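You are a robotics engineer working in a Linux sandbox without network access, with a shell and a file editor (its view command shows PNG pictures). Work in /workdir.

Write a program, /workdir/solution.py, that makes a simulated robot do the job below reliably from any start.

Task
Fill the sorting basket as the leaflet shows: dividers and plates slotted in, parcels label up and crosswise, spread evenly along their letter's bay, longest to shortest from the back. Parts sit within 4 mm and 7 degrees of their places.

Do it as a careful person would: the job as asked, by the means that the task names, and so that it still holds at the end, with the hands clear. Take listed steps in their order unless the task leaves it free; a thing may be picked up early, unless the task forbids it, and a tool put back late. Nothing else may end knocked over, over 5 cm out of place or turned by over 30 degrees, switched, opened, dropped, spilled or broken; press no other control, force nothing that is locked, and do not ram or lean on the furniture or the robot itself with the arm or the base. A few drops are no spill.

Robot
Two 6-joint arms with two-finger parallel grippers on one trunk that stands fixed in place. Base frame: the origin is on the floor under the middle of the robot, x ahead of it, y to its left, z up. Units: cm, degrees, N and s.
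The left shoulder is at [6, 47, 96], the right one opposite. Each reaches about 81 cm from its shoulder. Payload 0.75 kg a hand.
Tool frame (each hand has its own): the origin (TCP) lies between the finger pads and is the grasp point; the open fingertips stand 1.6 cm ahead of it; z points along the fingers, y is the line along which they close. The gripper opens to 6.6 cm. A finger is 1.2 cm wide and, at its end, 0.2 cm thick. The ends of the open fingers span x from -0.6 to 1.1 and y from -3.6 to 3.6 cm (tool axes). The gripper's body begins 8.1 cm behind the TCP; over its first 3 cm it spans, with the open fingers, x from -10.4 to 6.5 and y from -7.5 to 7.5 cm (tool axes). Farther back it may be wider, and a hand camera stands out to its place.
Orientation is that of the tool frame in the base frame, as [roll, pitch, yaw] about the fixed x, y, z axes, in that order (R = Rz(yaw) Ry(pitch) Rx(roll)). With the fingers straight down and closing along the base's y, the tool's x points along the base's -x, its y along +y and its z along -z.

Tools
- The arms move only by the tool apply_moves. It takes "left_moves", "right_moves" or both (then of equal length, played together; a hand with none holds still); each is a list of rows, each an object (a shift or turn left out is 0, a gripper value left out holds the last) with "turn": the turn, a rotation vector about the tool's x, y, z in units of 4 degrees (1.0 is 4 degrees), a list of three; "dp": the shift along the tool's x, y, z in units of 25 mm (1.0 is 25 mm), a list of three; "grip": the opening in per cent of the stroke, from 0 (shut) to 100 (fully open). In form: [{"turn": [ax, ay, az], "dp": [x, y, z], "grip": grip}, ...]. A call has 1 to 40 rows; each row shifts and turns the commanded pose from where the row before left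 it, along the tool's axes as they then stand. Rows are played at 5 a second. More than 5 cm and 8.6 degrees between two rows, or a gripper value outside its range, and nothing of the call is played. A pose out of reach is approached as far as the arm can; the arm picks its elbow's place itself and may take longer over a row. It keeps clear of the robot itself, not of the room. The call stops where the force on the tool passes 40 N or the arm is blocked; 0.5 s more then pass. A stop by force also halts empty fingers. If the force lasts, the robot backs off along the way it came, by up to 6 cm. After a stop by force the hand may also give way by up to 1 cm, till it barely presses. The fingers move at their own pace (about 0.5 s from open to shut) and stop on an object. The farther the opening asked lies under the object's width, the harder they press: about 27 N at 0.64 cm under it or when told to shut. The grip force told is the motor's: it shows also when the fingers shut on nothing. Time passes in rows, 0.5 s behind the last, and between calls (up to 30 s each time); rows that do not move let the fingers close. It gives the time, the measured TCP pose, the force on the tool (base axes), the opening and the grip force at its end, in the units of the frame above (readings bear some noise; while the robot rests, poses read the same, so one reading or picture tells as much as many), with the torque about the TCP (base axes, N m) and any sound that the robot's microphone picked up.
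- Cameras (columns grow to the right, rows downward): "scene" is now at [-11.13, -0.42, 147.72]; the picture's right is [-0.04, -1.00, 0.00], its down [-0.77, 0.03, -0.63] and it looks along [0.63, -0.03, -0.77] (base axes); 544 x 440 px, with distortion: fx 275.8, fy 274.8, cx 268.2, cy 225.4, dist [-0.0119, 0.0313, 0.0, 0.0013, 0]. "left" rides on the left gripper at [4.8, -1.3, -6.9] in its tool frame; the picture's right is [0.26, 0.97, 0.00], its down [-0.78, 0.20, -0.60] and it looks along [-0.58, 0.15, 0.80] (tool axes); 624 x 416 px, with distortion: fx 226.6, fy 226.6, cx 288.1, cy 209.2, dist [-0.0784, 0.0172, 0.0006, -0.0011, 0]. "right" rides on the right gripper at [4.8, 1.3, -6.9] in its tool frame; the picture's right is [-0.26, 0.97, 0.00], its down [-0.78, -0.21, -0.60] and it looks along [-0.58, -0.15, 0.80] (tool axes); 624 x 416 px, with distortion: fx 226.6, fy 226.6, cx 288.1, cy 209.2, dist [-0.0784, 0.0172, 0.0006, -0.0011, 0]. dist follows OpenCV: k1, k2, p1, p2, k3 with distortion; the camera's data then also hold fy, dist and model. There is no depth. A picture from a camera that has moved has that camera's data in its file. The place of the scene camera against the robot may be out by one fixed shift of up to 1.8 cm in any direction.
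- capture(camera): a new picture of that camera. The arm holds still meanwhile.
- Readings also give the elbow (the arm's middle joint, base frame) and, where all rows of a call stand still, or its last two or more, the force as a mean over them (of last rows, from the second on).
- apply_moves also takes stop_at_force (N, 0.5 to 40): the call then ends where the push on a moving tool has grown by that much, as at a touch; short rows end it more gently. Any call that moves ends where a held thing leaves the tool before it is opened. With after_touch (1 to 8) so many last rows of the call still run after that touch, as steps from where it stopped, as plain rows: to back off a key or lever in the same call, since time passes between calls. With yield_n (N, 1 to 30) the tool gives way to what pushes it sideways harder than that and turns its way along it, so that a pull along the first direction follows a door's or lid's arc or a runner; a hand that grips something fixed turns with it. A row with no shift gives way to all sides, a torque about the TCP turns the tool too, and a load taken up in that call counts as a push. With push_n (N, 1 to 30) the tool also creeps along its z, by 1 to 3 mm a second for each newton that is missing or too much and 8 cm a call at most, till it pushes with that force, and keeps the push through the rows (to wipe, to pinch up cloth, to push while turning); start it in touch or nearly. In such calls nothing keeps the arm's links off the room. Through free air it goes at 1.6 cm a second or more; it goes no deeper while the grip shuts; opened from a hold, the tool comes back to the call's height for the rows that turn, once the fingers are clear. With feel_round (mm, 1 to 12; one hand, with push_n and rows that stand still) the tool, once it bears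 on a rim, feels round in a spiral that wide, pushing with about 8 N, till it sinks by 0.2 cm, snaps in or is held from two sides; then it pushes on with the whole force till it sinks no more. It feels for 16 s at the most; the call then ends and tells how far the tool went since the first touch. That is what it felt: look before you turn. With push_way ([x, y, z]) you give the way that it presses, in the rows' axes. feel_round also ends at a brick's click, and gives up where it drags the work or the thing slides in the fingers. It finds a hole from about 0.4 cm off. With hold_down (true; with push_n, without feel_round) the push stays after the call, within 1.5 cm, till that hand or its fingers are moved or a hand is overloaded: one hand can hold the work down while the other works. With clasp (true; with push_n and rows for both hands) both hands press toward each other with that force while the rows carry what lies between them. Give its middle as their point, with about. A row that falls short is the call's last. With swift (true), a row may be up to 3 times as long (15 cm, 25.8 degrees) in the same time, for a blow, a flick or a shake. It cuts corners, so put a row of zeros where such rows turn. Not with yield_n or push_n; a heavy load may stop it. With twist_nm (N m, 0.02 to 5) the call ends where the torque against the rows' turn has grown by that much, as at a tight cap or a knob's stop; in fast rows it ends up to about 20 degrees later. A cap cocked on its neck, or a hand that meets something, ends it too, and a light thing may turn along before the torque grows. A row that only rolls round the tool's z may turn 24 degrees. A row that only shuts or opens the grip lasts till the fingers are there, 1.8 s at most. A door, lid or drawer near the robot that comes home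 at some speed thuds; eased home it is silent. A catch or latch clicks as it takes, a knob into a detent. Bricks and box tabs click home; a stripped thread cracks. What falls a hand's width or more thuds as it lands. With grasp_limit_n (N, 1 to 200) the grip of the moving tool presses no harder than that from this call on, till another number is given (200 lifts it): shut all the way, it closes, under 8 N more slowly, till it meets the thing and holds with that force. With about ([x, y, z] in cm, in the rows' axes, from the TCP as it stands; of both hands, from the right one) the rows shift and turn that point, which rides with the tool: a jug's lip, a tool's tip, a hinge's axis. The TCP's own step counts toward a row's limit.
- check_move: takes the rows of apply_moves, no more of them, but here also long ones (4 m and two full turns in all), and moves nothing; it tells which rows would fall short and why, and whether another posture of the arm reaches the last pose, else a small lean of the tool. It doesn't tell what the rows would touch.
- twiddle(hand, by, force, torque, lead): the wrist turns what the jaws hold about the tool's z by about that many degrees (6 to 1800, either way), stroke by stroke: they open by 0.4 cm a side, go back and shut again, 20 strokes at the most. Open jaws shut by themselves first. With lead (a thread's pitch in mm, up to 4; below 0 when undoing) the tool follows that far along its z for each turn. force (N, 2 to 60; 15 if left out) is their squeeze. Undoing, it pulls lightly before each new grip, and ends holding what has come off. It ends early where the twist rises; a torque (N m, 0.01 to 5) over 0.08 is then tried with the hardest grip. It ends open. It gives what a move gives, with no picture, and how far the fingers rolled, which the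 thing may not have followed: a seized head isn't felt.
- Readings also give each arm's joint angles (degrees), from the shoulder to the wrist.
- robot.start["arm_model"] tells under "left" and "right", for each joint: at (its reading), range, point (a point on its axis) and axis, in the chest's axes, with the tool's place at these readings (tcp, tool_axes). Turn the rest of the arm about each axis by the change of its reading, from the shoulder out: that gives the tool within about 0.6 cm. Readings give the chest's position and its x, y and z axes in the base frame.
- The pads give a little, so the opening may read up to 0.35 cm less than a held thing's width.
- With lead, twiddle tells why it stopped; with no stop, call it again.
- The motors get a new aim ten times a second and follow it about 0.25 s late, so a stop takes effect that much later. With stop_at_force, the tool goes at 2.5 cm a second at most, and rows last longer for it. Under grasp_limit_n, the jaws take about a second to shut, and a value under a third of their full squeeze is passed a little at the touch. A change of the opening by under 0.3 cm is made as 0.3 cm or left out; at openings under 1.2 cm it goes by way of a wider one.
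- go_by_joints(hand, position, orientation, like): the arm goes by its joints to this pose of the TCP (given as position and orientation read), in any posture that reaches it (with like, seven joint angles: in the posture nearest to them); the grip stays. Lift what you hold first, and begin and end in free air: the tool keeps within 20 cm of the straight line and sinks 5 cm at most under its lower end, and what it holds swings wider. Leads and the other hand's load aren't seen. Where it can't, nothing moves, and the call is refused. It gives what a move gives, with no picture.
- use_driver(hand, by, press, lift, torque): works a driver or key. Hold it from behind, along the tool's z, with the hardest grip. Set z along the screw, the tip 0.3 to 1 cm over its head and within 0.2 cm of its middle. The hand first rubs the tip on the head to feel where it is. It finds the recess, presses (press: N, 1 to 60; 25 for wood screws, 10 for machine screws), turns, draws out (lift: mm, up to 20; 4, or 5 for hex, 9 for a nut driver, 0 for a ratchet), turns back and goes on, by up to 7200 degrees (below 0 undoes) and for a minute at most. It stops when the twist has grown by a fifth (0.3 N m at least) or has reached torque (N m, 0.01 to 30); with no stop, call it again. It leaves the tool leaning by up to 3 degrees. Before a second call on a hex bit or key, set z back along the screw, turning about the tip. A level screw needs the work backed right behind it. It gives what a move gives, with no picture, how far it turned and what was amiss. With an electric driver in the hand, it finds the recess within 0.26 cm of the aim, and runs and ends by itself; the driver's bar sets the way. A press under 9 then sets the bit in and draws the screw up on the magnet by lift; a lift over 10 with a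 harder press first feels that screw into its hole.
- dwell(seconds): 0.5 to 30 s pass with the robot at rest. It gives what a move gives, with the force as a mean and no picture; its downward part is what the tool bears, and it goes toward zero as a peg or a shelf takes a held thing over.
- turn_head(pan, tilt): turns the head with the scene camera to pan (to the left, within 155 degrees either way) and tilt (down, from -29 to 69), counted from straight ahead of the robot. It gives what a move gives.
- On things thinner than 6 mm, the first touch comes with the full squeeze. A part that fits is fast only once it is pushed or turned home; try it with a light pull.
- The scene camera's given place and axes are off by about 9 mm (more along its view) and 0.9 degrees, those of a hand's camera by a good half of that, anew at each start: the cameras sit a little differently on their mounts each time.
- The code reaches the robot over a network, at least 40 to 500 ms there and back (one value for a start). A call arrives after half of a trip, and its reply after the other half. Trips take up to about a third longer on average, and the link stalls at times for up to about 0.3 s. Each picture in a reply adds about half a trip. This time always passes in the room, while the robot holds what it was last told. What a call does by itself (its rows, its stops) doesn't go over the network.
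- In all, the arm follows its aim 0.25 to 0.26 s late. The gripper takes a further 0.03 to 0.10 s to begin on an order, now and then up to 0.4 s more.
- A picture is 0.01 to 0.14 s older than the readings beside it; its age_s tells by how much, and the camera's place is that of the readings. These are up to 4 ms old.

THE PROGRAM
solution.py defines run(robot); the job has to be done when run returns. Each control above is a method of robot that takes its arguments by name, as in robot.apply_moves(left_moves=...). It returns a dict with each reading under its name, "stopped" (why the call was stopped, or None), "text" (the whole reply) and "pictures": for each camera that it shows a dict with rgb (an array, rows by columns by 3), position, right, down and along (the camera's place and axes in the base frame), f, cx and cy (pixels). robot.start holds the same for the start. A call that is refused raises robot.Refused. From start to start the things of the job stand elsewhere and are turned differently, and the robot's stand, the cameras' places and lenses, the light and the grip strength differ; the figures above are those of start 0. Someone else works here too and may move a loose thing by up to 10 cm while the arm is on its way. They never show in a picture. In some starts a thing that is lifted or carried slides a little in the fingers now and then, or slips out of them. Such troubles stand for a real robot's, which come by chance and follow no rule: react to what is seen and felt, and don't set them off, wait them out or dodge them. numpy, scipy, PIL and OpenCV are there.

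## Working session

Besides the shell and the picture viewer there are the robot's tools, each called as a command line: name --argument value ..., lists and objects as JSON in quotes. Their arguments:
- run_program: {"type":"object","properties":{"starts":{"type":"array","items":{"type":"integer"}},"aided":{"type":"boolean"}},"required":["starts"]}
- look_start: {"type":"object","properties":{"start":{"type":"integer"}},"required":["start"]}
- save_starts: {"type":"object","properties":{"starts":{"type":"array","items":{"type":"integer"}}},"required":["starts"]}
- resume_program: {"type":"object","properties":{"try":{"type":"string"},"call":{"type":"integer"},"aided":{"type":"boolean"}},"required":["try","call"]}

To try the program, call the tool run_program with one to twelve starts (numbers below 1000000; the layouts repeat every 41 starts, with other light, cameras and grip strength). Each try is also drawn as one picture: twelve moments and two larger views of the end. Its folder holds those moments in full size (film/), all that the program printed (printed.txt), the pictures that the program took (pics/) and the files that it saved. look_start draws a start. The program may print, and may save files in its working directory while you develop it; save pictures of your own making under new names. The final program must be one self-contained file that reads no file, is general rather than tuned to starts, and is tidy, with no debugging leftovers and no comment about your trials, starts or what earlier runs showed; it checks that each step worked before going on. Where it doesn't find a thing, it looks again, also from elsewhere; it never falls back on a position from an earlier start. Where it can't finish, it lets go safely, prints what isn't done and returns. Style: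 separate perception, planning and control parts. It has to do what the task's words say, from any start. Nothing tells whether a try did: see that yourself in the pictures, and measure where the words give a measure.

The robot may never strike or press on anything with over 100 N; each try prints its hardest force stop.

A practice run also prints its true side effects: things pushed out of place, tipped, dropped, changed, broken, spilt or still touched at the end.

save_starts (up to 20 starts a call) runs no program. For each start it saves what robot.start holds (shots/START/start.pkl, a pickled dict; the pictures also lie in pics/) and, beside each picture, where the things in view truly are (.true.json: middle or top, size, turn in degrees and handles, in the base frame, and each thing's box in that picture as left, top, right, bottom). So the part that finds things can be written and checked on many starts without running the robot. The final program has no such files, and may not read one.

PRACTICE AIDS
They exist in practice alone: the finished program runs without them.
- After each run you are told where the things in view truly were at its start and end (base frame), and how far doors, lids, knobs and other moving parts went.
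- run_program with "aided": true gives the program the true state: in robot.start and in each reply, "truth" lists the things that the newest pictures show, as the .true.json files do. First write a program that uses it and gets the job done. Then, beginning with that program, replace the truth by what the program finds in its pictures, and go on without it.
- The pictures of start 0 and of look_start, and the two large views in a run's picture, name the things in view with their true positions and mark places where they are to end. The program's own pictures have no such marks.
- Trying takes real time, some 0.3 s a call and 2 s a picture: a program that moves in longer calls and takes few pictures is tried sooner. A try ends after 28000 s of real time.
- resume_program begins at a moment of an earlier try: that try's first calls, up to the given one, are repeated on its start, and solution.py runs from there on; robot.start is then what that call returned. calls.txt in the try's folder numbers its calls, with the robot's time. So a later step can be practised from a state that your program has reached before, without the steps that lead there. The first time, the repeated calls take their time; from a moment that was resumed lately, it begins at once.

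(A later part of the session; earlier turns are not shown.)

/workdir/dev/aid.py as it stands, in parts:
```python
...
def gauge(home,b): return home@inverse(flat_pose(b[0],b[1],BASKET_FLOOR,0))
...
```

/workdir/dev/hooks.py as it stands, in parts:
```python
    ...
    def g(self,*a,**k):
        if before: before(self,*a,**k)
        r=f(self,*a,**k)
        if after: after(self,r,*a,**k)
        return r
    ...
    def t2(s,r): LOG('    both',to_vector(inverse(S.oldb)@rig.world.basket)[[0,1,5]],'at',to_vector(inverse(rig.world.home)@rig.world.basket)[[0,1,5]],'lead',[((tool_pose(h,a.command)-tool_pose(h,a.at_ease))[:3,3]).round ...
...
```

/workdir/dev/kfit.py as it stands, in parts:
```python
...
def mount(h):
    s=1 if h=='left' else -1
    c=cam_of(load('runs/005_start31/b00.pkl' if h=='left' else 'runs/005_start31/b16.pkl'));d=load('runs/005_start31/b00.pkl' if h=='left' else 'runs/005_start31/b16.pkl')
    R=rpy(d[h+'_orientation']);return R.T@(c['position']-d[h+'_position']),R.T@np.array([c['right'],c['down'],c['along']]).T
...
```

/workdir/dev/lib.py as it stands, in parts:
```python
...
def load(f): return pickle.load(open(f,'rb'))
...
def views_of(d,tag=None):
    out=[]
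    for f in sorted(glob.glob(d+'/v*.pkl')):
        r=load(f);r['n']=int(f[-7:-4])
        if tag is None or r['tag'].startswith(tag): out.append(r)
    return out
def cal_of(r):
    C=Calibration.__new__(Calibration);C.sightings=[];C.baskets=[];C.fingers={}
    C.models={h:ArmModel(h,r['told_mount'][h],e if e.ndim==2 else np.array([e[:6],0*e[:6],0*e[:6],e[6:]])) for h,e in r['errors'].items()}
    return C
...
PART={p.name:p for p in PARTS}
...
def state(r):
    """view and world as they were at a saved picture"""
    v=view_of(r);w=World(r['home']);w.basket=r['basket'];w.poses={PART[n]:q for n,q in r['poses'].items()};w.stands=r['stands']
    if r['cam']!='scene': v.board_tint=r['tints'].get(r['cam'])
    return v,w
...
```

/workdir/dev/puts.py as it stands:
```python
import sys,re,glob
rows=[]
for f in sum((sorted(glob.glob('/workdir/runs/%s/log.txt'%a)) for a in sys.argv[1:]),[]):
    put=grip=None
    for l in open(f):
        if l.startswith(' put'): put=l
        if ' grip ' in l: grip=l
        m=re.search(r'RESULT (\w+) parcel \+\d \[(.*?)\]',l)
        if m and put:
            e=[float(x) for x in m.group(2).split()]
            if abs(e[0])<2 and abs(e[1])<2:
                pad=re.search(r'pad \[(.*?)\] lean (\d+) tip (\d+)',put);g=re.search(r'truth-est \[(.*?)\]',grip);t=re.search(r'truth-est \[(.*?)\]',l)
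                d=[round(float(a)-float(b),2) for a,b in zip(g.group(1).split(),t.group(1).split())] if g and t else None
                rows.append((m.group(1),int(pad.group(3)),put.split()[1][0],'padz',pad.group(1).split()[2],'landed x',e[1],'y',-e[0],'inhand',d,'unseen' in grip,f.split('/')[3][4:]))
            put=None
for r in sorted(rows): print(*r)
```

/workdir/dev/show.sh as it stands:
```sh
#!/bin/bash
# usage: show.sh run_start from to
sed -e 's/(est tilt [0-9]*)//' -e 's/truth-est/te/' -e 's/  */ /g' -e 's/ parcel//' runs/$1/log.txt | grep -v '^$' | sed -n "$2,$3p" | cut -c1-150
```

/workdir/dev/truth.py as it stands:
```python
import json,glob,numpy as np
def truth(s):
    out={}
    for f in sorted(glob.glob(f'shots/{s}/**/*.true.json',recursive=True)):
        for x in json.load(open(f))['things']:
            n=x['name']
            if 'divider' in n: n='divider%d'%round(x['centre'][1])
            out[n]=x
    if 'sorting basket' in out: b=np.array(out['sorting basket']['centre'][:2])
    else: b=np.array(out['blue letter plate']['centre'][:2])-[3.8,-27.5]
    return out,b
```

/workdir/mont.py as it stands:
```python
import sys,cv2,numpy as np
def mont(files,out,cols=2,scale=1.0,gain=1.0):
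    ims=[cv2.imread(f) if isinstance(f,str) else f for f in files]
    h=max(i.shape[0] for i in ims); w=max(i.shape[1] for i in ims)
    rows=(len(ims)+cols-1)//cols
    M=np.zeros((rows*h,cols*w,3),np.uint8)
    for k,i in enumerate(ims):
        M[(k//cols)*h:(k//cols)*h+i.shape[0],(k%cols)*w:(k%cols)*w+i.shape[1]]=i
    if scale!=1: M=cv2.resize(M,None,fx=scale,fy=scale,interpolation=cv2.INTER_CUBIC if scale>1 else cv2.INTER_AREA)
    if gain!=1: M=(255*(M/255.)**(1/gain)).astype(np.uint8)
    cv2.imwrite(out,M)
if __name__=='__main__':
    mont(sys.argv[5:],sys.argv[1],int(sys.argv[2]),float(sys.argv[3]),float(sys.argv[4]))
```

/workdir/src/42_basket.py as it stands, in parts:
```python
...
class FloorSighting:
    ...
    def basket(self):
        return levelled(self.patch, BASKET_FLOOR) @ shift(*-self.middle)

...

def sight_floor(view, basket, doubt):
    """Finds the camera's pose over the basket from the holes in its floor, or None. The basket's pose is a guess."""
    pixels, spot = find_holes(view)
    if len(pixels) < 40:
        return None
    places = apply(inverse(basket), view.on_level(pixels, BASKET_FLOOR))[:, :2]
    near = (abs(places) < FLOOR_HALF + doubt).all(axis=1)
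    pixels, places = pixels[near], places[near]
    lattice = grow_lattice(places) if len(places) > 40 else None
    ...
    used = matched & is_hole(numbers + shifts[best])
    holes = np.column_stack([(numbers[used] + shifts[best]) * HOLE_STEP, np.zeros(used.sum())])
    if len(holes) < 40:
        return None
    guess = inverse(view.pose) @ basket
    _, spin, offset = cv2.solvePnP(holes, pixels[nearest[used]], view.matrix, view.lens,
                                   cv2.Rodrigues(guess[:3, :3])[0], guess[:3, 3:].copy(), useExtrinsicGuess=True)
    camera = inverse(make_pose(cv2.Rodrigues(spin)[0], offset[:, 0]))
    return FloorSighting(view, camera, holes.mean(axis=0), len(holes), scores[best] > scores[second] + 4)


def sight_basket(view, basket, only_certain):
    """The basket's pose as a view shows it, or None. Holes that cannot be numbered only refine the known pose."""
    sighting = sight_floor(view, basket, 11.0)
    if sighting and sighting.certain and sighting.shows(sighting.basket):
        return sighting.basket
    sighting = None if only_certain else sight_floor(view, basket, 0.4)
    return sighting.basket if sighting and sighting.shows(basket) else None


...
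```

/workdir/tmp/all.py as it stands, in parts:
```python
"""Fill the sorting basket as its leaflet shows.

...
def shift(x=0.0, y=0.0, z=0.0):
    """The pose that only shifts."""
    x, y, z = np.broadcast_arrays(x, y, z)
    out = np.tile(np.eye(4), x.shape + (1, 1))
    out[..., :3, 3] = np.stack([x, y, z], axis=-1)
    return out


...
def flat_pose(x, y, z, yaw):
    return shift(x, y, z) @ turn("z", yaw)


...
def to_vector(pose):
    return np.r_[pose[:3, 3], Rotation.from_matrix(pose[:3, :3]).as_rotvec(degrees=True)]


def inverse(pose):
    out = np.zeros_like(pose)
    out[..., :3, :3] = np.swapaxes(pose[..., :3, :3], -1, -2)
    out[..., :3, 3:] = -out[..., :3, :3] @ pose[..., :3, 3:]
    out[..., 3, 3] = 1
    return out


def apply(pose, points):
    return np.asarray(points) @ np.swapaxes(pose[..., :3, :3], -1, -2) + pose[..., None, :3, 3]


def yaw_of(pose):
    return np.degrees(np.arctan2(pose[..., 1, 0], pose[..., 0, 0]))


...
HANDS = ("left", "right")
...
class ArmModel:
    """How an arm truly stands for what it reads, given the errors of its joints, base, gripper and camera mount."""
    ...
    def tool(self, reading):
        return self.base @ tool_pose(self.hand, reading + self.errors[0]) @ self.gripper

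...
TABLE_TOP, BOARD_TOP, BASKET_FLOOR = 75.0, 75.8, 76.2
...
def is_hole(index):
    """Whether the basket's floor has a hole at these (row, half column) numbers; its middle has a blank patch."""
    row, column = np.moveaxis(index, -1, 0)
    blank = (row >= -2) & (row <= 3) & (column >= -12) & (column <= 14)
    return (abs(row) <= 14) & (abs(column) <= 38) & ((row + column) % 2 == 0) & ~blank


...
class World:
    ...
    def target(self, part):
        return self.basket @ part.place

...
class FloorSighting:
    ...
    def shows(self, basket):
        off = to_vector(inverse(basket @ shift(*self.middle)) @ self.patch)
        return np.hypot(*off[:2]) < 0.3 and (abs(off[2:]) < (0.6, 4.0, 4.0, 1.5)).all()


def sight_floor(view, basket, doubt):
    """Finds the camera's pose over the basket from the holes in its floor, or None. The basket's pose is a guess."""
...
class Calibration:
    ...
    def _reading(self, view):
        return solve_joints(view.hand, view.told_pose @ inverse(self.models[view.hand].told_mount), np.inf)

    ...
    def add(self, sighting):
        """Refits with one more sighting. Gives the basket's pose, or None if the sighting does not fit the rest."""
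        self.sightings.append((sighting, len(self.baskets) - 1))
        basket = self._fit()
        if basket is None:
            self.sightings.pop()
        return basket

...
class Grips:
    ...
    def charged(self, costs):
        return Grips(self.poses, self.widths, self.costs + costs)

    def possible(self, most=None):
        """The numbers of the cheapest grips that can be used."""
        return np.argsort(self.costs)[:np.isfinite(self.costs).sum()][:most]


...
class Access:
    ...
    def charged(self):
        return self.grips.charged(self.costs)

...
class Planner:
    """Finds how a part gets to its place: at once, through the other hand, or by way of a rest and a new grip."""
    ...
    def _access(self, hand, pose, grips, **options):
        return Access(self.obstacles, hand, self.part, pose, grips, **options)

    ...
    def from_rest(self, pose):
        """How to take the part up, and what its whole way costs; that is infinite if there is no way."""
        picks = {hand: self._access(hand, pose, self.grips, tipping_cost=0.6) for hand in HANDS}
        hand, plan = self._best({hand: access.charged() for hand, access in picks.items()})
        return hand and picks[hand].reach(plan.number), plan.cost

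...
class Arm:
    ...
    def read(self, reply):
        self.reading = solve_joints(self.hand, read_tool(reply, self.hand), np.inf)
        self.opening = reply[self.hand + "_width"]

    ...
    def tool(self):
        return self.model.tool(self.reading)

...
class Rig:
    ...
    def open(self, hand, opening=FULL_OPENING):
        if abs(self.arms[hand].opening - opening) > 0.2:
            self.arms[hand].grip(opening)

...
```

View /workdir/tmp/m.png

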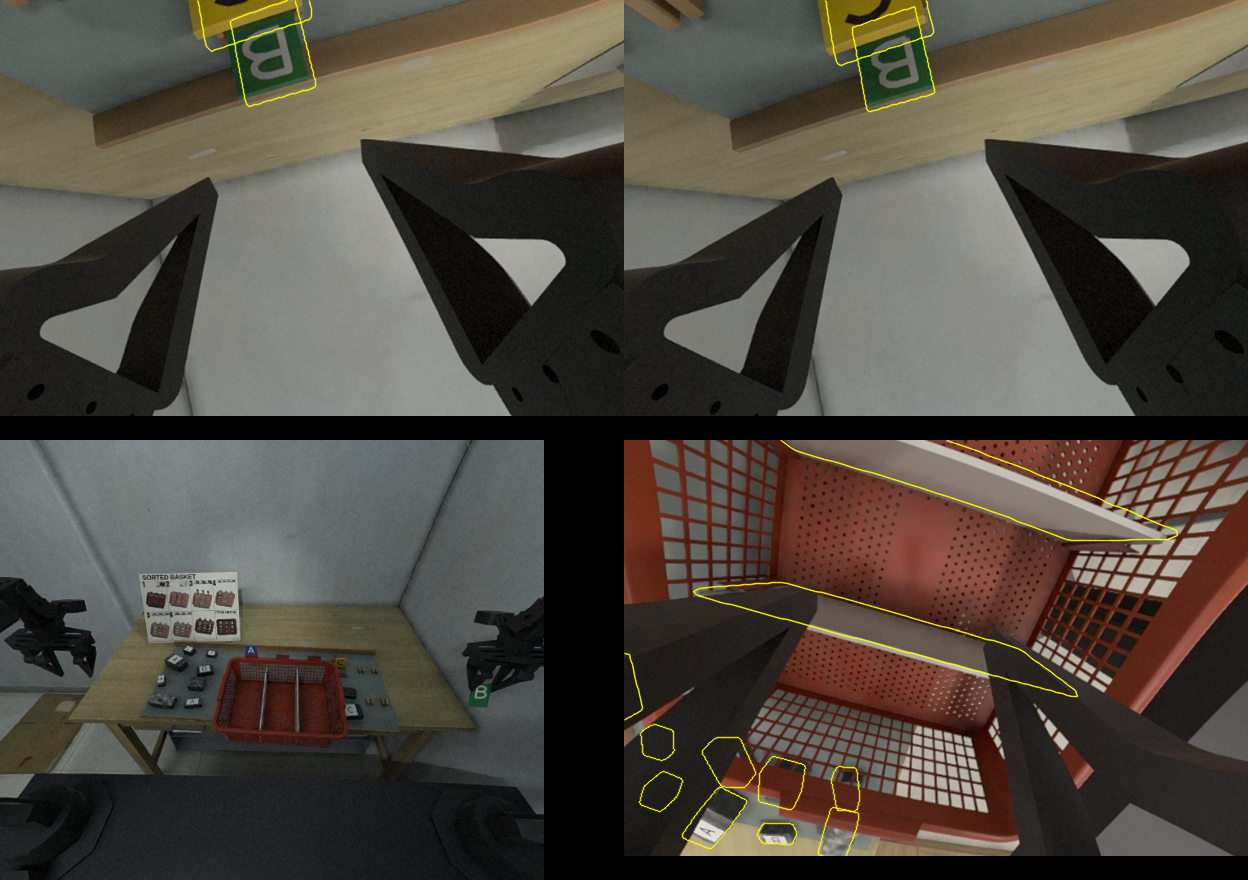

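```bash
cd /workdir && dev/show.sh 017_start4 231 400 | grep -v 'basket unseen' | cut -c1-125
```

```text
 v195 grip moved 0.05 0 te [-0.15 0.26 0.32] yaw -0 tilt 8 
 v196 grip moved 0.04 0 te [-0.21 0.31 0.33] yaw -0 tilt 8 
 v197 RESULT flat +0 [-0.27 -0.12 0. 0.73] te [-0.12 -0.06 -0.05] yaw 0 tilt 0 
 drag left axis y pad [0.7 0. 0.4] lean 0 tip 7 at [49.65 11.01 77.15]
 v198 confirm moved 0.00 0 te [-0.12 -0.06 -0.06] yaw 0 tilt 0 
 v199 RESULT flat +0 [ 0.08 -0.02 0. -0.03] te [-0.1 -0.01 -0.05] yaw 0 tilt 0 
tiny t=1721 real 1830 call 846 v200
 pick left axis x pad [0. 0. 0.4] lean 40 tip 0 at [72.8 28.35 76.7 ]
 v200 confirm moved 1.29 3 te [-0.13 -0.01 0. ] yaw -1 tilt 0 
 pick left axis x pad [0. 0. 0.4] lean 30 tip 0 at [71.9 27.43 76.7 ]
 v201 confirm moved 0.04 0 te [-0.16 0.02 0.01] yaw -1 tilt 0 
 put left axis x pad [0. 0.19 1.07] lean 30 tip 0 at [62.59 38.17 76.7 ]
 v202 grip moved 0.42 0 te [-0.29 -0.03 0.11] yaw -0 tilt 1 
 put left axis x pad [ 0.06 -0.11 0.79] lean 30 tip 0 at [62.59 38.17 76.7 ]
 v203 grip moved 0.09 0 te [-0.31 -0.03 0.14] yaw -1 tilt 1 
 v204 grip moved 0.03 1 te [-0.36 -0.12 0.14] yaw -1 tilt 1 
 v205 RESULT tiny +0 [-27.21 24.27 -0.41 -0.8 ] te [-0.07 0.02 0.01] yaw -1 tilt 0 
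 pick left axis y pad [0. 0. 0.4] lean 0 tip 0 at [62.46 38.15 76.69]
 v206 confirm moved 0.03 0 te [-0.09 0.03 0.01] yaw -1 tilt 0 
 put left axis y pad [0.04 0. 0.53] lean 0 tip 19 at [38.59 10.58 77.1 ]
 v207 grip moved 0.16 0 te [-0.1 0.17 0.18] yaw 0 tilt 19 
 v208 grip moved 0.04 0 te [-0.08 0.13 0.26] yaw -0 tilt 19 
 v209 RESULT tiny +0 [-0.03 0.02 0.01 0.19] te [-0.1 -0.08 -0.01] yaw -1 tilt 0 
roll t=1809 real 1913 call 892 v210
 pick left axis y pad [0. 0. 0.4] lean 0 tip 0 at [46.28 28.5 77. ]
 v210 confirm moved 0.90 3 te [-0.06 -0.1 -0. ] yaw -0 tilt 0 
 pick left axis y pad [0. 0. 0.4] lean 0 tip 0 at [45.4 28.69 77. ]
 v211 confirm moved 0.04 0 te [-0.02 -0.12 -0. ] yaw -0 tilt 0 
 put left axis y pad [0.03 0. 0.41] lean 0 tip 0 at [43.8 10.71 77.4 ]
 v212 grip moved 0.31 0 te [-0.11 -0.2 0.14] yaw 0 tilt 0 
 v213 grip moved 0.04 0 te [-0.06 -0.18 0.22] yaw -0 tilt 1 
 v214 RESULT roll +0 [ 0.1 0.02 0. -0.51] te [-0.03 -0.03 -0. ] yaw 0 tilt 0 
long t=1854 real 1953 call 914 v215
 pick left axis y pad [ 1.4 0. -0.4] lean 0 tip 0 at [46.13 39.47 77.3 ]
 v215 confirm moved 0.39 3 te [-0.09 0.19 0. ] yaw 179 tilt 180 
 pass handover to right at [ 37. 0. 107.]
 v216 grip unseen te [ 0.02 -0.03 0.42] yaw -179 tilt 65 
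 v217 offer moved 0.55 180 te [-0.16 0.16 -0.06] yaw 1 tilt 65 
 pass handover to right at [ 44. 0. 101.]
 v218 grip unseen te [-0.05 0.21 -0.11] yaw 1 tilt 90 
 v219 offer moved 0.26 1 te [-0.17 0.31 0.09] yaw 1 tilt 90 
 put right axis y pad [2.03 0. 0.36] lean 0 tip 30 at [56.13 -0.27 77.7 ]
 v220 grip moved 0.40 0 te [-0.02 0.02 0.09] yaw 0 tilt 30 
 v221 grip moved 0.05 0 te [0.07 0.08 0.19] yaw 1 tilt 29 
 v222 RESULT long +0 [-0.57 0.46 -0. -2.75] te [ 0.04 -0.02 0. ] yaw -0 tilt 0 
 drag right axis y pad [0. 0. 0.4] lean 10 tip 30 at [56.46 0.28 77.7 ]
 v223 confirm moved 0.03 0 te [ 0.06 -0. 0.01] yaw -0 tilt 0 
 v224 RESULT long +0 [-0.56 2.21 -0. -4.22] te [ 0.08 -0.07 0. ] yaw -1 tilt 0 
 EXC Traceback (most recent call last):
 File "solution.py", line 2728, in wrapped
 try: action(*a)
 ~~~~~~^^^^
 File "solution.py", line 2496, in step
 raise NoWay(f"no way to bring the {part.name} to its place")
<run_path>.NoWay: no way to bring the long to its place
short t=1981 real 2079 call 976 v225
 pick left axis y pad [0. 0. 0.4] lean 10 tip 0 at [62.4 28.34 77.1 ]
 v225 confirm moved 1.03 3 te [-0.05 0.02 -0. ] yaw -1 tilt 0 
 pick left axis y pad [2.1 0. 0.4] lean 20 tip 0 at [61.51 27.83 77.1 ]
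 v226 confirm moved 0.02 0 te [-0.04 0.01 0. ] yaw -1 tilt 0 
 put left axis y pad [2.13 0. 0.57] lean 19 tip 7 at [48.09 -0.45 77.5 ]
 v227 grip moved 0.11 1 te [-0.05 -0.1 0.11] yaw 0 tilt 7 
 v228 grip moved 0.02 0 te [-0.07 -0.07 0.11] yaw -0 tilt 7 
 v229 RESULT short +0 [ 0.14 0.09 -0. 1.18] te [-0.06 -0.01 0. ] yaw -0 tilt 0 
slim t=2034 real 2122 call 1000 v230
 pick left axis y pad [0. 0. 0.4] lean 10 tip 0 at [56.12 43.99 76.8 ]
 v230 confirm moved 0.31 3 te [-0.09 0.05 0. ] yaw 0 tilt 0 
 put left axis y pad [0.07 0. 0.54] lean 10 tip 13 at [40.32 -0.54 77.2 ]
 v231 grip moved 0.60 0 te [ 0.05 -0.2 0.33] yaw 1 tilt 13 
 put left axis y pad [ 0.45 -0.07 1.01] lean 10 tip 13 at [40.34 -0.58 77.2 ]
 v232 grip moved 0.05 0 te [ 0.07 -0.23 0.31] yaw 1 tilt 13 
 v233 grip unseen te [ 0.01 -0.17 0.02] yaw 1 tilt 13 
 v234 RESULT slim +0 [ 0.33 -0.02 -0. -0.93] te [-0.14 0.03 0. ] yaw -0 tilt 0 
 drag right axis y pad [0. 0. 0.4] lean 10 tip 13 at [40.36 -0.93 77.2 ]
 v235 confirm moved 0.32 0 te [-0.21 0.34 0.01] yaw -0 tilt 0 
 basket [ 0.05 -0.27 -0.06] [-13.05 -2.89] -0.07
 v236 RESULT slim +0 [-0.2 0.19 -0. -0.2 ] te [-0.2 0.36 0. ] yaw 0 tilt 0 
 drag left axis y pad [0. 0. 0.4] lean 10 tip 13 at [40.62 -0.65 77.2 ]
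 basket [-0.09 0.29 0.06] [-13.14 -2.6 ] -0.00
 v237 confirm moved 0.33 0 te [-0.1 0.05 0.01] yaw 0 tilt 0 
 v238 RESULT slim +0 [ 0.26 0.05 -0. -0.13] te [-0.07 -0.01 0. ] yaw 0 tilt 0 
wide t=2161 real 2236 call 1059 v239
 pick right axis y pad [-2.1 0. 0.4] lean 10 tip 0 at [ 44.21 -26.13 77.1 ]
 v239 confirm moved 0.03 0 te [-0.41 0.3 0. ] yaw 1 tilt 0 
 STOP 1068 stopped in row 5 (right hand): the held thing left the tool; the commanded pose is now the measured one
 EXC Trouble('a move was stopped: stopped in row 5 (right hand): the held thing left the tool; the commanded pose is now the 
 TROUBLE t=2185 real 2252 call 1068 v240 NoneType: None
 RELOCATE t=2191 real 2256 call 1071 v240
 SEARCH wide [ 43.87 -26.03 81.36] t=2210 real 2269 call 1079 v244
 SEARCHED [ 44.14 -25.98 77.1 -0.04 -0.06 -85.55] te [-0.22 0.34 0. ] yaw -1 tilt 0 t=2232 real 2284 call 1086 v247
 pick right axis y pad [-2.1 0. 0.4] lean 10 tip 0 at [ 44.14 -25.98 77.1 ]
 v247 confirm moved 0.17 0 te [-0.37 0.25 0.01] yaw -0 tilt 0 
 put right axis y pad [-2.23 0. 0.47] lean 10 tip 13 at [ 56.35 -11.49 77.5 ]
 v248 grip moved 0.28 2 te [-0.17 0.29 0.09] yaw -0 tilt 13 
 v249 grip moved 0.10 1 te [-0.14 0.37 0.13] yaw -0 tilt 12 
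 basket [ 0.23 -0.14 0.02] [-12.94 -2.72] -0.06
 v251 RESULT wide +1 [-0.39 0.06 -0. -0.35] te [-0.25 0.1 0. ] yaw -1 tilt 0 
 drag right axis y pad [0. 0. 0.4] lean 0 tip 13 at [ 56.64 -11.24 77.5 ]
 basket [-0.23 0.15 -0. ] [-13.17 -2.58] -0.07
 v252 confirm moved 0.26 0 te [-0.04 -0.05 0. ] yaw -0 tilt 0 
 STOP 1124 stopped in row 4 (right hand): the held thing left the tool; the commanded pose is now the measured one
 EXC Trouble('a move was stopped: stopped in row 4 (right hand): the held thing left the tool; the commanded pose is now the 
 TROUBLE t=2308 real 2354 call 1124 v253 NoneType: None
 RELOCATE t=2312 real 2358 call 1126 v253
 drag right axis y pad [0. 0. 0.4] lean 0 tip 13 at [ 56.42 -11.09 77.5 ]
 v257 confirm moved 1.13 0 te [-0.03 -0.06 0. ] yaw -0 tilt 0 
 drag right axis y pad [-0.7 0. 0.4] lean 0 tip 25 at [ 57.52 -11.36 77.5 ]
 v258 confirm moved 0.31 0 te [-0.09 0.24 0.01] yaw -0 tilt 0 
 basket [ 2.35 -0.62 5.64] [-10.8 -3.17] 5.55
 v260 RESULT wide +1 [-0.64 2.02 -0.01 -0.13] te [-0.32 0.1 0.01] yaw 1 tilt 0 
slide to [-7.97 -2.13] t=2383 real 2427 call 1155 v261
 basket [-0.15 0.21 0.13] [-10.97 -2.97] 5.68
 basket [ 0.07 0.15 -0.05] [-10.92 -2.82] 5.63
 both [ 0.15 -0.22 -0.76] at [-9.16 -1.98 0.05] lead [[0.5, -0.0, -0.0], [-0.2, 0.1, -0.7]] [1.43, 1.43]
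 both [-0.07 0. 0.1 ] at [-8.42 -2.09 -0.89] lead [[0.2, -0.2, -0.1], [0.0, -0.0, -0.7]] [1.43, 1.43]
 both [ 0.04 -0.02 0.02] at [-8.3 -2.1 -0.92] lead [[0.2, -0.3, -0.0], [0.4, -0.2, -0.7]] [1.43, 1.43]
 both [-0.04 0.03 0.03] at [-7.96 -2.06 -0.35] lead [[-0.0, -0.3, -0.0], [0.3, -0.2, -0.7]] [1.43, 1.43]
 basket [ 0.04 -0.17 0.03] [-7.88 -2.36] -0.32
 EXC Traceback (most recent call last):
 File "solution.py", line 2728, in wrapped
 try: action(*a)
 ~~~~~~^^^^
 File "solution.py", line 2496, in step
 raise NoWay(f"no way to bring the {part.name} to its place")
<run_path>.NoWay: no way to bring the wide to its place
square t=2442 real 2501 call 1189 v272
 pick left axis y pad [ 0.7 0. -0.4] lean 0 tip 0 at [55.08 29.59 77.4 ]
 v272 confirm moved 0.76 3 te [-0.19 -0.17 -0. ] yaw 180 tilt 180 
 pick left axis y pad [ 0.7 0. -0.4] lean 0 tip 0 at [54.32 29.5 77.4 ]
 v273 confirm moved 0.28 1 te [-0.17 0.11 0. ] yaw 179 tilt 180 
 pass handover to right at [ 44. 0. 101.]
 v274 grip unseen te [-0.12 -0.21 0.09] yaw -179 tilt 90 
 v275 offer moved 0.25 180 te [-0.19 0.03 0.09] yaw 1 tilt 90 
 pass handover to right at [ 44. 0. 101.]
 v276 grip unseen te [-0.15 0.11 0.34] yaw 0 tilt 90 
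 v277 offer moved 0.21 0 te [-0.1 0.13 0.13] yaw 0 tilt 90 
 put right axis y pad [2.15 0. 0.47] lean 0 tip 0 at [ 53.49 -11.39 77.8 ]
 v278 grip moved 0.45 0 te [-0.12 -0.01 -0. ] yaw 1 tilt 0 
 put right axis y pad [2.43 0.15 0.16] lean 0 tip 0 at [ 53.45 -11.38 77.8 ]
 v279 grip moved 0.04 0 te [-0.17 0.01 0.07] yaw 0 tilt 0 
 v280 grip moved 0.08 0 te [-0.1 0.05 0.1 ] yaw 0 tilt 2 
 v282 RESULT square +1 [-0.05 0.17 0. 0.42] te [-0.08 0.07 -0. ] yaw 0 tilt 0 
stubby t=2562 real 2615 call 1243 v283
slide to [-15.06 3.76] t=2562 real 2692 call 1243 v283
 basket [0.03 0.11 0.08] [-7.91 -2.37] -0.34
 basket [ 0.06 0.2 -0.05] [-7.86 -2.17] -0.39
 both [ 0.06 -0.19 -0.56] at [-12.32 3.24 -1.12] lead [[-0.7, 0.6, -0.4], [-0.8, 0.5, -0.9]] [1.39, 1.39]
 both [0.03 0.03 0.19] at [-13.7 4.35 0.45] lead [[-1.1, 0.3, -0.3], [-1.3, 0.2, -0.9]] [1.39, 1.39]
 both [ 0.02 -0.05 -0.23] at [-14.57 4.32 0.51] lead [[-0.9, 0.2, -0.3], [-1.5, -0.1, -0.8]] [1.39, 1.39]
 both [ 0.01 0.01 -0.01] at [-14.83 4.17 0.41] lead [[-0.8, 0.2, -0.3], [-1.6, -0.1, -0.9]] [1.39, 1.39]
 basket [-0.02 -0.2 0.11] [-14.9 3.73] 0.52
 pick left axis x pad [0. 0. 0.] lean 40 tip 0 at [73.68 38.24 77.2 ]
 v294 confirm moved 1.13 3 te [-0.03 -0.01 0. ] yaw -0 tilt 0 
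 pick left axis x pad [0. 0. 0.] lean 40 tip 0 at [73.14 37.25 77.2 ]
 v295 confirm moved 0.01 0 te [-0.02 -0.01 0.01] yaw -0 tilt 0 
```

```bash
cd /workdir && grep -H -B3 'STOP.*left the tool' runs/01[5-7]*/log.txt | grep -E 'pick|drag|put|STOP|pass' | sed -e 's/; the commanded.*//' -e 's/runs.//' -e 's/.log.txt//' | cut -c1-150; echo; grep -h -A3 '^ drag' runs/017_start{0,12}/log.txt | grep -E 'drag|RESULT' | sed -e 's/(est.*//' -e 's/  */ /g' | cut -c1-120; python3 dev/puts.py '017*' | cut -c1-120
```

```text
016_start0- pick left axis y pad [1.4 0.  0.4] lean 10 tip 13 at [67.55 28.76 76.7 ]
016_start0:  STOP 756 stopped in row 1 (left hand): the held thing left the tool
016_start0- pick left axis y pad [0.  0.  0.4] lean 0 tip 25 at [69.8  28.72 76.7 ]
016_start0:  STOP 803 stopped in row 1 (left hand): the held thing left the tool
017_start0- pick left axis x pad [0. 0. 0.] lean 0 tip 30 at [72.06 38.98 77.2 ]
017_start0:  STOP 683 stopped in row 4 (left hand): the held thing left the tool
017_start0:  STOP 685 stopped in row 3 (left hand): the held thing left the tool
017_start4- pick right axis y pad [-2.1  0.   0.4] lean 10 tip 0 at [ 44.21 -26.13  77.1 ]
017_start4:  STOP 1068 stopped in row 5 (right hand): the held thing left the tool
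017_start4- drag right axis y pad [0.  0.  0.4] lean 0 tip 13 at [ 56.64 -11.24  77.5 ]
017_start4:  STOP 1124 stopped in row 4 (right hand): the held thing left the tool

 drag left axis y pad [0.7 0. 0.4] lean 0 tip 13 at [35.02 9.99 77.11]
 v122 RESULT tiny parcel +0 [0.03 0.12 0. 0.43] truth-est [ 0.18 0.09 -0. ] yaw -1 tilt 0 
 drag left axis y pad [0.7 0. 0.4] lean 0 tip 0 at [40.15 9.39 77.4 ]
 v128 RESULT roll parcel +0 [ 0.1 0.12 -0. -0.2 ] truth-est [ 0.18 -0.03 0. ] yaw 1 tilt 0 
 drag left axis y pad [0.7 0. 0.4] lean 0 tip 19 at [49.72 2.33 78.2 ]
 v68 RESULT thick parcel +0 [ 0.12 -0.14 -0.01 -0.55] truth-est [-0.03 -0.11 0.01] yaw 1 tilt 0 
 drag left axis y pad [0. 0. 0.4] lean 0 tip 7 at [42.68 1.94 77.14]
 v82 RESULT flat parcel +0 [ 0.09 -0.12 0. -0.05] truth-est [ 0.02 -0.03 -0.05] yaw 0 tilt 0 
 drag left axis y pad [0.7 0. 0.4] lean 0 tip 13 at [31.46 2.38 77.1 ]
 v88 RESULT tiny parcel +0 [ 0.05 -0.01 0. 0.56] truth-est [ 0. -0.03 -0. ] yaw -0 tilt 0 
 drag left axis y pad [0. 0. 0.] lean 0 tip 0 at [36.6 2.16 77.4 ]
 v95 RESULT roll parcel +0 [-0.05 -0.08 0. 0.16] truth-est [-0.05 -0.01 -0. ] yaw 0 tilt 0 
 drag right axis y pad [0. 0. 0.4] lean 10 tip 13 at [ 49.19 -20.12 77.5 ]
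 v122 RESULT wide parcel +0 [ 0.06 -0.11 -0. 0. ] truth-est [0.01 0.04 0. ] yaw 0 tilt 0 
flat 7 l padz 0.49 landed x 0.03 y 0.07 inhand [0.02, -0.03, 0.17] False start0
flat 7 l padz 0.62 landed x -0.12 y 0.27 inhand [-0.09, 0.37, 0.38] False start4
flat 13 l padz 0.27 landed x -0.09 y -0.26 inhand [0.06, -0.07, 0.18] False start12
long 13 r padz 0.08 landed x 0.06 y -0.04 inhand [-0.03, -0.07, 0.01] False start12
long 19 r padz 0.32 landed x 0.02 y 0.0 inhand [-0.05, -0.01, 0.02] False start0
long 30 r padz 0.36 landed x 0.46 y 0.57 inhand [0.03, 0.1, 0.19] False start4
roll 0 l padz 0.27 landed x 0.09 y -0.21 inhand [0.03, -0.12, 0.05] False start0
roll 0 l padz 0.41 landed x 0.02 y -0.1 inhand [-0.03, -0.15, 0.22] False start4
roll 0 l padz 0.83 landed x -0.21 y -0.04 inhand [-0.23, -0.13, 0.1] False start12
short 0 l padz 0.4 landed x 0.06 y 0.09 inhand [0.14, -0.07, 0.07] False start0
short 7 l padz 0.57 landed x 0.09 y -0.14 inhand [-0.01, -0.06, 0.11] False start4
short 13 l padz 0.47 landed x 0.03 y -0.09 inhand [-0.04, -0.1, 0.06] False start12
slim 13 l padz 0.4 landed x -0.09 y -0.11 inhand [0.09, -0.03, 0.13] False start12
slim 13 l padz 0.42 landed x -0.15 y 0.1 inhand [0.05, 0.03, 0.08] False start0
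slim 13 l padz 1.01 landed x -0.02 y -0.33 inhand [0.15, -0.2, 0.02] True start4
square 0 r padz 0.16 landed x 0.17 y 0.05 inhand [-0.02, -0.02, 0.1] False start4
square 0 r padz 0.26 landed x 0.05 y -0.04 inhand [-0.01, -0.04, -0.06] False start12
square 0 r padz 0.39 landed x -0.05 y 0.17 inhand [0.01, -0.08, 0.02] False start0
stubby 13 l padz 0.09 landed x 0.16 y -0.62 inhand [0.02, -0.02, 0.04] False start4
stubby 13 l padz 0.31 landed x -0.12 y 0.12 inhand [-0.07, 0.17, 0.08] False start0
thick 19 l padz -0.15 landed x 0.15 y 0.04 inhand [-0.04, 0.03, 0.07] False start0
thick 25 l padz -0.06 landed x -0.14 y 0.18 inhand [-0.08, 0.12, 0.03] False start12
thick 25 l padz 0.37 landed x 0.01 y -0.09 inhand [0.04, -0.02, 0.05] False start4
tiny 19 l padz 0.45 landed x -0.19 y 0.14 inhand [0.02, 0.17, 0.2] False start12
tiny 19 l padz 0.53 landed x 0.02 y 0.03 inhand [0.02, 0.21, 0.27] False start4
tiny 30 l padz 0.79 landed x 0.12 y 0.33 inhand [-0.03, 0.29, 0.49] False start0
wide 13 r padz 0.34 landed x -0.03 y -0.03 inhand [0.07, -0.13, 0.01] False start0
wide 13 r padz 0.47 landed x 0.06 y 0.39 inhand [0.11, 0.27, 0.13] False start4
wide 19 r padz 0.75 landed x 0.12 y 0.1 inhand [0.12, 0.07, 0.11] False start12
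```

```bash
cd /workdir
cat > tmp/sc.py <<'E'
exec(open('/workdir/dev/lib.py').read())
import os
def collect(d):
    f='tmp/sight_%s.pkl'%d
    if os.path.exists(f): return load(f)
    out=[];seg=0;last=None
    keep={}
    real=cv2.solvePnP
    def spy(h,p,*a,**k): keep['h'],keep['p']=h,p;return real(h,p,*a,**k)
    cv2.solvePnP=spy
    for r in views_of('runs/'+d):
        if r['cam']=='scene' or 'basket' not in r: continue
        if r['tag']=='slide':
            if last!='slide': seg+=1
            last='slide';continue
        last=r['tag']
        v,w=state(r);s=sight_floor(v,w.basket,0.4 if r['tag']!='cal' else 3)
        if s is None or (r['tag']!='cal' and not s.shows(w.basket)) or (r['tag']=='cal' and not s.certain): continue
        out.append(dict(n=r['n'],tag=r['tag'],seg=seg,hand=r['cam'],holes=keep['h'],pix=keep['p'],K=v.matrix,lens=v.lens,camera=s.camera,middle=s.middle,reading=cal_of(r)._reading(v),mount=r['told_mount'][r['cam']],errors=r['errors'],basket=w.basket))
    cv2.solvePnP=real
    pickle.dump(out,open(f,'wb'));return out
if __name__=='__main__':
  for d in sys.argv[1:]:
    S=collect(d);print(d,len(S),[sum(s['seg']==k for s in S) for k in range(S[-1]['seg']+1)])
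E
(python3 tmp/sc.py 017_start12 016_start20 017_start4 & python3 tmp/sc.py 017_start0 016_start12 016_start7; wait)
```

```text
017_start0 97 [28, 15, 4, 31, 1, 11, 3, 1, 3]
016_start12 132 [132]
016_start7 86 [20, 66]
017_start12 118 [118]
016_start20 110 [110]
017_start4 150 [18, 5, 3, 4, 3, 38, 4, 12, 14, 1, 10, 29, 9]
```

```bash
cd /workdir && cat > tmp/sc2.py <<'E'
exec(open('/workdir/tmp/sc.py').read().split("if __name__")[0])
def pnp(s,ax):
    h=s['holes']*[ax,1,1];g=inverse(s['camera'])
    _,r,t=cv2.solvePnP(h,s['pix'],s['K'],s['lens'],cv2.Rodrigues(g[:3,:3])[0],g[:3,3:].copy(),useExtrinsicGuess=True)
    e=cv2.projectPoints(h,r,t,s['K'],s['lens'])[0][:,0]-s['pix']
    return (e**2).sum(),len(e)
def fit(S,use,scale=None,doubt=ArmModel.DOUBT):
    segs=sorted({s['seg'] for s in S});b0=np.array([[*[s for s in S if s['seg']==k][-1]['basket'][:2,3],yaw_of([s for s in S if s['seg']==k][-1]['basket'])] for k in segs])
    D={h:[k for k,s in enumerate(S) if s['hand']==h] for h in HANDS}
    R=np.array([s['reading'] for s in S]);C=np.array([s['camera'] for s in S]);M=np.array([s['middle'] for s in S]);P=np.array([segs.index(s['seg']) for s in S]);N=np.array([len(s['holes']) for s in S])
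    def off(x):
        k=x[-1] if scale is None else scale
        C2=C.copy();C2[:,:3,3]*=k;mid=shift(*(M*k).T);b=x[48:-1].reshape(-1,3);B=flat_pose(b[:,0],b[:,1],BASKET_FLOOR,b[:,2]);o=np.zeros((len(S),6))
        for j,h in enumerate(HANDS):
            m=ArmModel(h,S[D[h][0]]['mount'],x[24*j:24*j+24].reshape(4,6)*doubt);i=D[h]
            f=inverse(B[P[i]]@mid[i])@m.tool(R[i])@m.mount@inverse(C2[i])@mid[i]
            o[i]=np.hstack([f[:,:3,3],np.degrees(f[:,[2,0,1],[1,2,0]])])
        return o
    def res(x):
        o=off(x)[use];o=np.hstack([o[:,:3]/.06,o[:,3:]/(.1+30/N[use,None])]).ravel()
        return np.r_[x[:48],(x[48:-1]-b0.ravel())/20,(x[-1]-1)*10,o/(1+(o/2)**2)**.25]
    x=np.r_[np.concatenate([(S[-1]['errors'][h]/doubt).ravel() for h in HANDS]),b0.ravel(),1]
    r=least_squares(res,x,method='lm',ftol=1e-5);return r.x,off(r.x),r.cost
if __name__=='__main__':
  for d in sys.argv[1:]:
    S=collect(d)
    big=[s for s in S if len(s['holes'])>200]
    a=[sum(pnp(s,ax)[0] for s in big) for ax in (.996,1,1.004)];c=np.polyfit((.996,1,1.004),a,2)
    use=np.ones(len(S),bool);x,o,cost=fit(S,use);x1,o1,cost1=fit(S,use,1.0)
    print(d,'aspect %.4f'%(-c[1]/2/c[0]),'scale %.4f'%x[-1],'cost %.0f vs %.0f'%(cost,cost1),'rms',np.sqrt((o**2).mean(0)),flush=True)
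E
(python3 tmp/sc2.py 017_start12 016_start20 017_start4 & python3 tmp/sc2.py 017_start0 016_start12 016_start7; wait)
```

```text
017_start12 aspect 0.9998 scale 1.0003 cost 152 vs 153 rms [0.03 0.06 0.03 0.38 0.42 0.16]
017_start0 aspect 0.9999 scale 1.0014 cost 136 vs 138 rms [0.04 0.05 0.05 0.3  0.25 0.12]
016_start12 aspect 1.0002 scale 1.0003 cost 98 vs 99 rms [0.03 0.03 0.04 0.24 0.2  0.09]
016_start20 aspect 1.0001 scale 0.9999 cost 90 vs 90 rms [0.02 0.03 0.04 0.34 0.44 0.12]
016_start7 aspect 1.0000 scale 1.0002 cost 144 vs 144 rms [0.03 0.03 0.04 0.46 0.45 0.1 ]
017_start4 aspect 1.0004 scale 1.0010 cost 137 vs 138 rms [0.02 0.07 0.05 0.25 0.24 0.12]
```

```bash
cd /workdir && cat > tmp/sc3.py <<'E'
exec(open('/workdir/tmp/sc2.py').read().split("if __name__=='__main__':\n  for d in sys.argv[1:]:\n    S=collect(d)\n    big")[0])
for d in sys.argv[1:]:
    S=collect(d);segs=np.array([s['seg'] for s in S]);hand=np.array([s['hand'] for s in S]);tag=np.array([s['tag'] for s in S]);n=np.array([s['n'] for s in S])
    def stat(o,sel):
        # residual after removing each segment's mean
        out=[]
        for k in set(segs[sel]):
            i=sel&(segs==k)
            if i.sum()>5: out.append(o[i,:3]-np.r_[np.median(o[i,:2],axis=0),0])
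        out=np.vstack(out);return 'rms %s p95 %s'%(np.sqrt((out**2).mean(0)),np.percentile(abs(out),95,axis=0))
    # as run
    o=np.zeros((len(S),6))
    for k,s in enumerate(S):
        B=[t for t in S if t['seg']==s['seg']][-1]['basket'];m=ArmModel(s['hand'],s['mount'],S[-1]['errors'][s['hand']]);mid=shift(*s['middle'])
        o[k]=to_vector(inverse(B@mid)@m.tool(s['reading'])@m.mount@inverse(s['camera'])@mid)
    later=(tag!='cal')
    print(d,'as run',stat(o,later))
    for frac in (.3,.5):
        use=np.arange(len(S))<frac*len(S);x,o2,_=fit(S,use,1.0);print('   first %d'%use.sum(),stat(o2,~use),'| as run there',stat(o,~use),flush=True)
E
(python3 tmp/sc3.py 017_start12 016_start20 017_start4 & python3 tmp/sc3.py 017_start0 016_start12 016_start7; wait)
```

```text
017_start12 as run rms [0.03 0.07 0.04] p95 [0.07 0.14 0.06]
   first 36 rms [0.04 0.05 0.03] p95 [0.07 0.14 0.06] | as run there rms [0.03 0.05 0.04] p95 [0.07 0.13 0.07]
017_start0 as run rms [0.05 0.07 0.06] p95 [0.11 0.11 0.13]
   first 30 rms [0.03 0.05 0.05] p95 [0.07 0.12 0.1 ] | as run there rms [0.04 0.05 0.05] p95 [0.1 0.1 0.1]
   first 59 rms [0.02 0.02 0.04] p95 [0.04 0.04 0.11] | as run there rms [0.03 0.03 0.05] p95 [0.05 0.05 0.1 ]
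   first 49 rms [0.03 0.05 0.06] p95 [0.06 0.08 0.13] | as run there rms [0.05 0.04 0.06] p95 [0.1  0.08 0.13]
016_start20 as run rms [0.04 0.04 0.04] p95 [0.09 0.07 0.07]
   first 33 rms [0.03 0.04 0.04] p95 [0.05 0.08 0.07] | as run there rms [0.04 0.03 0.04] p95 [0.09 0.07 0.07]
   first 55 rms [0.03 0.04 0.04] p95 [0.05 0.09 0.06] | as run there rms [0.04 0.03 0.04] p95 [0.08 0.08 0.07]
016_start12 as run rms [0.04 0.04 0.04] p95 [0.08 0.09 0.08]
   first 40 rms [0.03 0.03 0.04] p95 [0.06 0.06 0.07] | as run there rms [0.03 0.04 0.04] p95 [0.06 0.07 0.07]
   first 66 rms [0.03 0.03 0.05] p95 [0.03 0.05 0.07] | as run there rms [0.03 0.03 0.04] p95 [0.04 0.06 0.07]
017_start4 as run rms [0.06 0.08 0.06] p95 [0.14 0.22 0.1 ]
   first 45 rms [0.03 0.04 0.06] p95 [0.05 0.05 0.08] | as run there rms [0.06 0.09 0.06] p95 [0.14 0.22 0.11]
016_start7 as run rms [0.04 0.04 0.05] p95 [0.08 0.08 0.11]
   first 26 rms [0.05 0.05 0.06] p95 [0.09 0.09 0.1 ] | as run there rms [0.03 0.04 0.05] p95 [0.07 0.08 0.11]
   first 43 rms [0.05 0.05 0.05] p95 [0.1  0.09 0.11] | as run there rms [0.03 0.04 0.05] p95 [0.06 0.08 0.11]
   first 75 rms [0.03 0.05 0.06] p95 [0.05 0.04 0.07] | as run there rms [0.06 0.09 0.06] p95 [0.14 0.22 0.1 ]
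```

```bash
cd /workdir && dev/show.sh 017_start12 1 400 | grep -n -A12 '^stubby' | head -30; cat > tmp/b.py <<'E'
exec(open('/workdir/dev/t2.py').read().split("if __name__")[0])
R=[r for r in views_of('runs/017_start12') if r['tag'].startswith('result square')][-1]
v,w=state(R);p=PART['stubby parcel'];print(R['n'],to_vector(w.poses[p]),to_vector(w.board))
P=Planner(w,p,w.target(p))
for h in HANDS:
    a=P._access(h,w.poses[p],P.grips,tipping_cost=.6).charged();b=P.arrival(h).charged()
    print(h,'picks',len(a.possible()),'arrivals',len(b.possible()))
    for nm,g,pose in (('pick',a,w.poses[p]),('arr',b,w.target(p))):
        S=collections.defaultdict(set)
        for k in g.possible():
            G=g.poses[k];t=pose@G;ax_='xyz'[np.argmax(abs(G[:3,1]))]
            S[ax_].add(int(round(np.degrees(np.arctan2(G[0 if ax_=='y' else 1,2],-G[2,2])))))
        print('  ',nm,{k:sorted(v) for k,v in S.items()})
t=time.time();print(P.from_rest(w.poses[p])[1],time.time()-t)
E
python3 tmp/b.py
```

```text
168:stubby t=1213 real 1252 call 558 v132
169- EXC Traceback (most recent call last):
170- File "solution.py", line 2728, in wrapped
171- try: action(*a)
172- ~~~~~~^^^^
173- File "solution.py", line 2496, in step
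174- raise NoWay(f"no way to bring the {part.name} to its place")
175-<run_path>.NoWay: no way to bring the stubby to its place
176-review t=1213 real 1389 call 558 v132
177- RELOCATE t=1213 real 1389 call 558 v132
178- v133 RESULT left divider +0 [0. 0. 0. 0.] te [ -0.07 -11.12 -0. ] yaw 0 tilt 0 
179- v133 RESULT right divider +0 [0. 0. 0. 0.] te [-0.03 0.02 -0. ] yaw 0 tilt 0 
180- basket unseen [-0.05 -0.15] -0.23
--
194:stubby t=1285 real 1440 call 574 v140
195- EXC Traceback (most recent call last):
196- File "solution.py", line 2728, in wrapped
197- try: action(*a)
198- ~~~~~~^^^^
199- File "solution.py", line 2496, in step
200- raise NoWay(f"no way to bring the {part.name} to its place")
201-<run_path>.NoWay: no way to bring the stubby to its place
202-review t=1285 real 1574 call 574 v140
203- RELOCATE t=1285 real 1574 call 574 v140
204- basket unseen [-0.06 -0.13] -0.22
205- basket unseen [-0.06 -0.13] -0.22
206- v144 RESULT left divider +1 [ 0. -0. 0. 0.] te [ -0.12 -11.18 -0. ] yaw 0 tilt 0 
--
222:stubby t=1375 real 1639 call 598 v151
223- EXC Traceback (most recent call last):
149 [  55.31   26.13   77.2     0.06    0.08 -164.37] [39.93 -8.85 75.8   0.    0.    0.01]
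left picks 19 arrivals 0
   pick {'x': [-40, -30, -20, -10, 0, 10, 40, 50]}
   arr {}
right picks 0 arrivals 36
   pick {}
   arr {'y': [-10, 0, 10, 20]}
inf 8.25828218460083
```

```bash
cd /workdir && cat > tmp/c.py <<'E'
exec(open('/workdir/dev/lib.py').read())
import inspect
src=open('/workdir/src/42_basket.py').read()
f=src[src.index('def sight_floor'):src.index('def sight_basket')].replace('scores[best] > scores[second] + 4','(scores[best]-scores[second],int(plain.sum()),int(is_hole(numbers[plain]+shifts[best]).sum()),int(matched.sum()-used.sum()))')
exec(f)
rows=[]
for d in sys.argv[1:]:
    V=views_of('runs/'+d)
    for i,r in enumerate(V):
        if r['cam']=='scene' or 'basket' not in r or r['tag'] in('cal','survey'): continue
        v,w=state(r);s=sight_floor(v,w.basket,11.0)
        if s is None or not s.shows(s.basket): continue
        T=[t for t in r['truth'] if t['name']=='sorting basket'];D=[t for t in r['truth'] if 'divider' in t['name'] and abs(t['centre'][2]-80.1)<.15]
        if not T: 
            near=[t for q in V[max(0,i-3):i+4] for t in q['truth'] or [] if t['name']=='sorting basket' and r['tag']!='slide']
            T=near[:1]
        b0=[t for q in V for t in q['truth'] or [] if t['name']=='sorting basket'][0]['centre'][:2];G=gauge(w.home,b0)
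        rows.append((d,r['n'],r['tag'][:9],s.holes,s.certain,to_vector(inverse(w.basket)@s.basket)[[0,1,5]],(apply(G,[T[0]['centre']])[0]-s.basket[:3,3])[:2] if T else None))
pickle.dump(rows,open('tmp/cert_%s.pkl'%sys.argv[1],'wb'))
E
(python3 tmp/c.py 017_start4 016_start20 & python3 tmp/c.py 017_start0 017_start12 016_start7; wait); python3 - <<'E'
import pickle,numpy as np
np.set_printoptions(precision=2,suppress=True)
R=pickle.load(open('/workdir/tmp/cert_017_start4.pkl','rb'))+pickle.load(open('/workdir/tmp/cert_017_start0.pkl','rb'))
print(len(R))
for r in R:
    if abs(r[5][:2]).max()>.6 and r[4][0]>2.5: print(r[0],r[1],r[2],r[3],'lead %.1f'%r[4][0],r[4][1:],r[5],r[6])
L=np.array([r[4][0] for r in R if abs(r[5][:2]).max()<.6]);print(np.histogram(L,[0,2,4,6,8,10,14,20,100])[0])
L=np.array([r[4][0] for r in R if abs(r[5][:2]).max()<.6 and r[2]=='relocate']);print(np.sort(L))
E
```

```text
773
017_start4 66 slide 181 lead 4.3 (34, 2, 10) [-3.07 -0.03  0.1 ] [ 2.93 -0.21]
017_start4 70 slide 171 lead 2.7 (35, 0, 15) [1.62 0.04 0.04] [ 0.02 -0.25]
017_start4 71 slide 209 lead 5.7 (42, 0, 17) [ 1.5  -0.08  0.03] [-0.01 -0.09]
017_start4 143 search pl 217 lead 6.1 (39, 7, 14) [0.09 2.22 0.07] [-0.18 -2.21]
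017_start4 259 confirm w 315 lead 3.2 (22, 7, 6) [-0.92 -1.09  5.61] [3.01 0.61]
017_start4 260 result wi 366 lead 4.7 (36, 0, 25) [ 2.35 -0.62  5.64] [-0.25  0.09]
017_start4 358 slide 82 lead 3.1 (39, 9, 17) [-4.85  0.   -0.66] [4.55 0.06]
017_start4 360 slide 87 lead 4.2 (35, 5, 20) [-4.67 -0.01 -0.43] [4.56 0.05]
017_start4 362 slide 80 lead 2.6 (31, 7, 18) [1.54 0.03 0.21] None
017_start4 422 slide 144 lead 3.0 (9, 3, 9) [-1.34 -1.1  -0.02] [1.24 1.04]
016_start20 59 grip flat 145 lead 3.4 (13, 0, 7) [ 0.7  -0.28  1.  ] [ 0.06 -0.06]
016_start20 61 grip flat 203 lead 7.1 (24, 2, 11) [ 0.68 -0.37  0.98] [ 0.01 -0.07]
016_start20 66 grip flat 322 lead 19.0 (36, 3, 11) [ 0.67 -0.23  0.45] [ 0.04 -0.  ]
016_start20 75 grip flat 329 lead 18.0 (42, 5, 9) [ 0.62 -0.24  0.59] [0.04 0.01]
016_start20 85 grip flat 324 lead 18.0 (45, 3, 14) [ 0.71 -0.3   0.98] [ 0.03 -0.02]
016_start20 90 grip flat 324 lead 18.1 (53, 5, 14) [ 0.6  -0.17  0.2 ] [ 0.03 -0.01]
017_start0 157 slide 74 lead 4.0 (26, 2, 6) [-4.65 -0.07  0.21] [ 4.78 -0.07]
017_start0 187 slide 88 lead 4.7 (17, 0, 10) [-4.73  0.02  0.22] [ 4.85 -0.08]
017_start0 193 slide 94 lead 4.2 (18, 1, 10) [-4.83  0.12  0.33] [ 4.87 -0.08]
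[106  82  69  60  33  69  60  76]
[ 0.24  0.26  1.28  1.41  1.42  1.42  1.43  2.13  2.28  2.41  2.42  3.1
  3.12  3.14  3.42  3.42  3.42  4.28  4.38  5.07  5.13  5.14  5.2   5.42
  6.1   6.1   6.12  6.12  6.13  6.14  6.14  6.14  6.14  7.13  7.14  8.14
  9.15 10.14 11.12 11.13 12.92 14.13 14.14 14.14]
```

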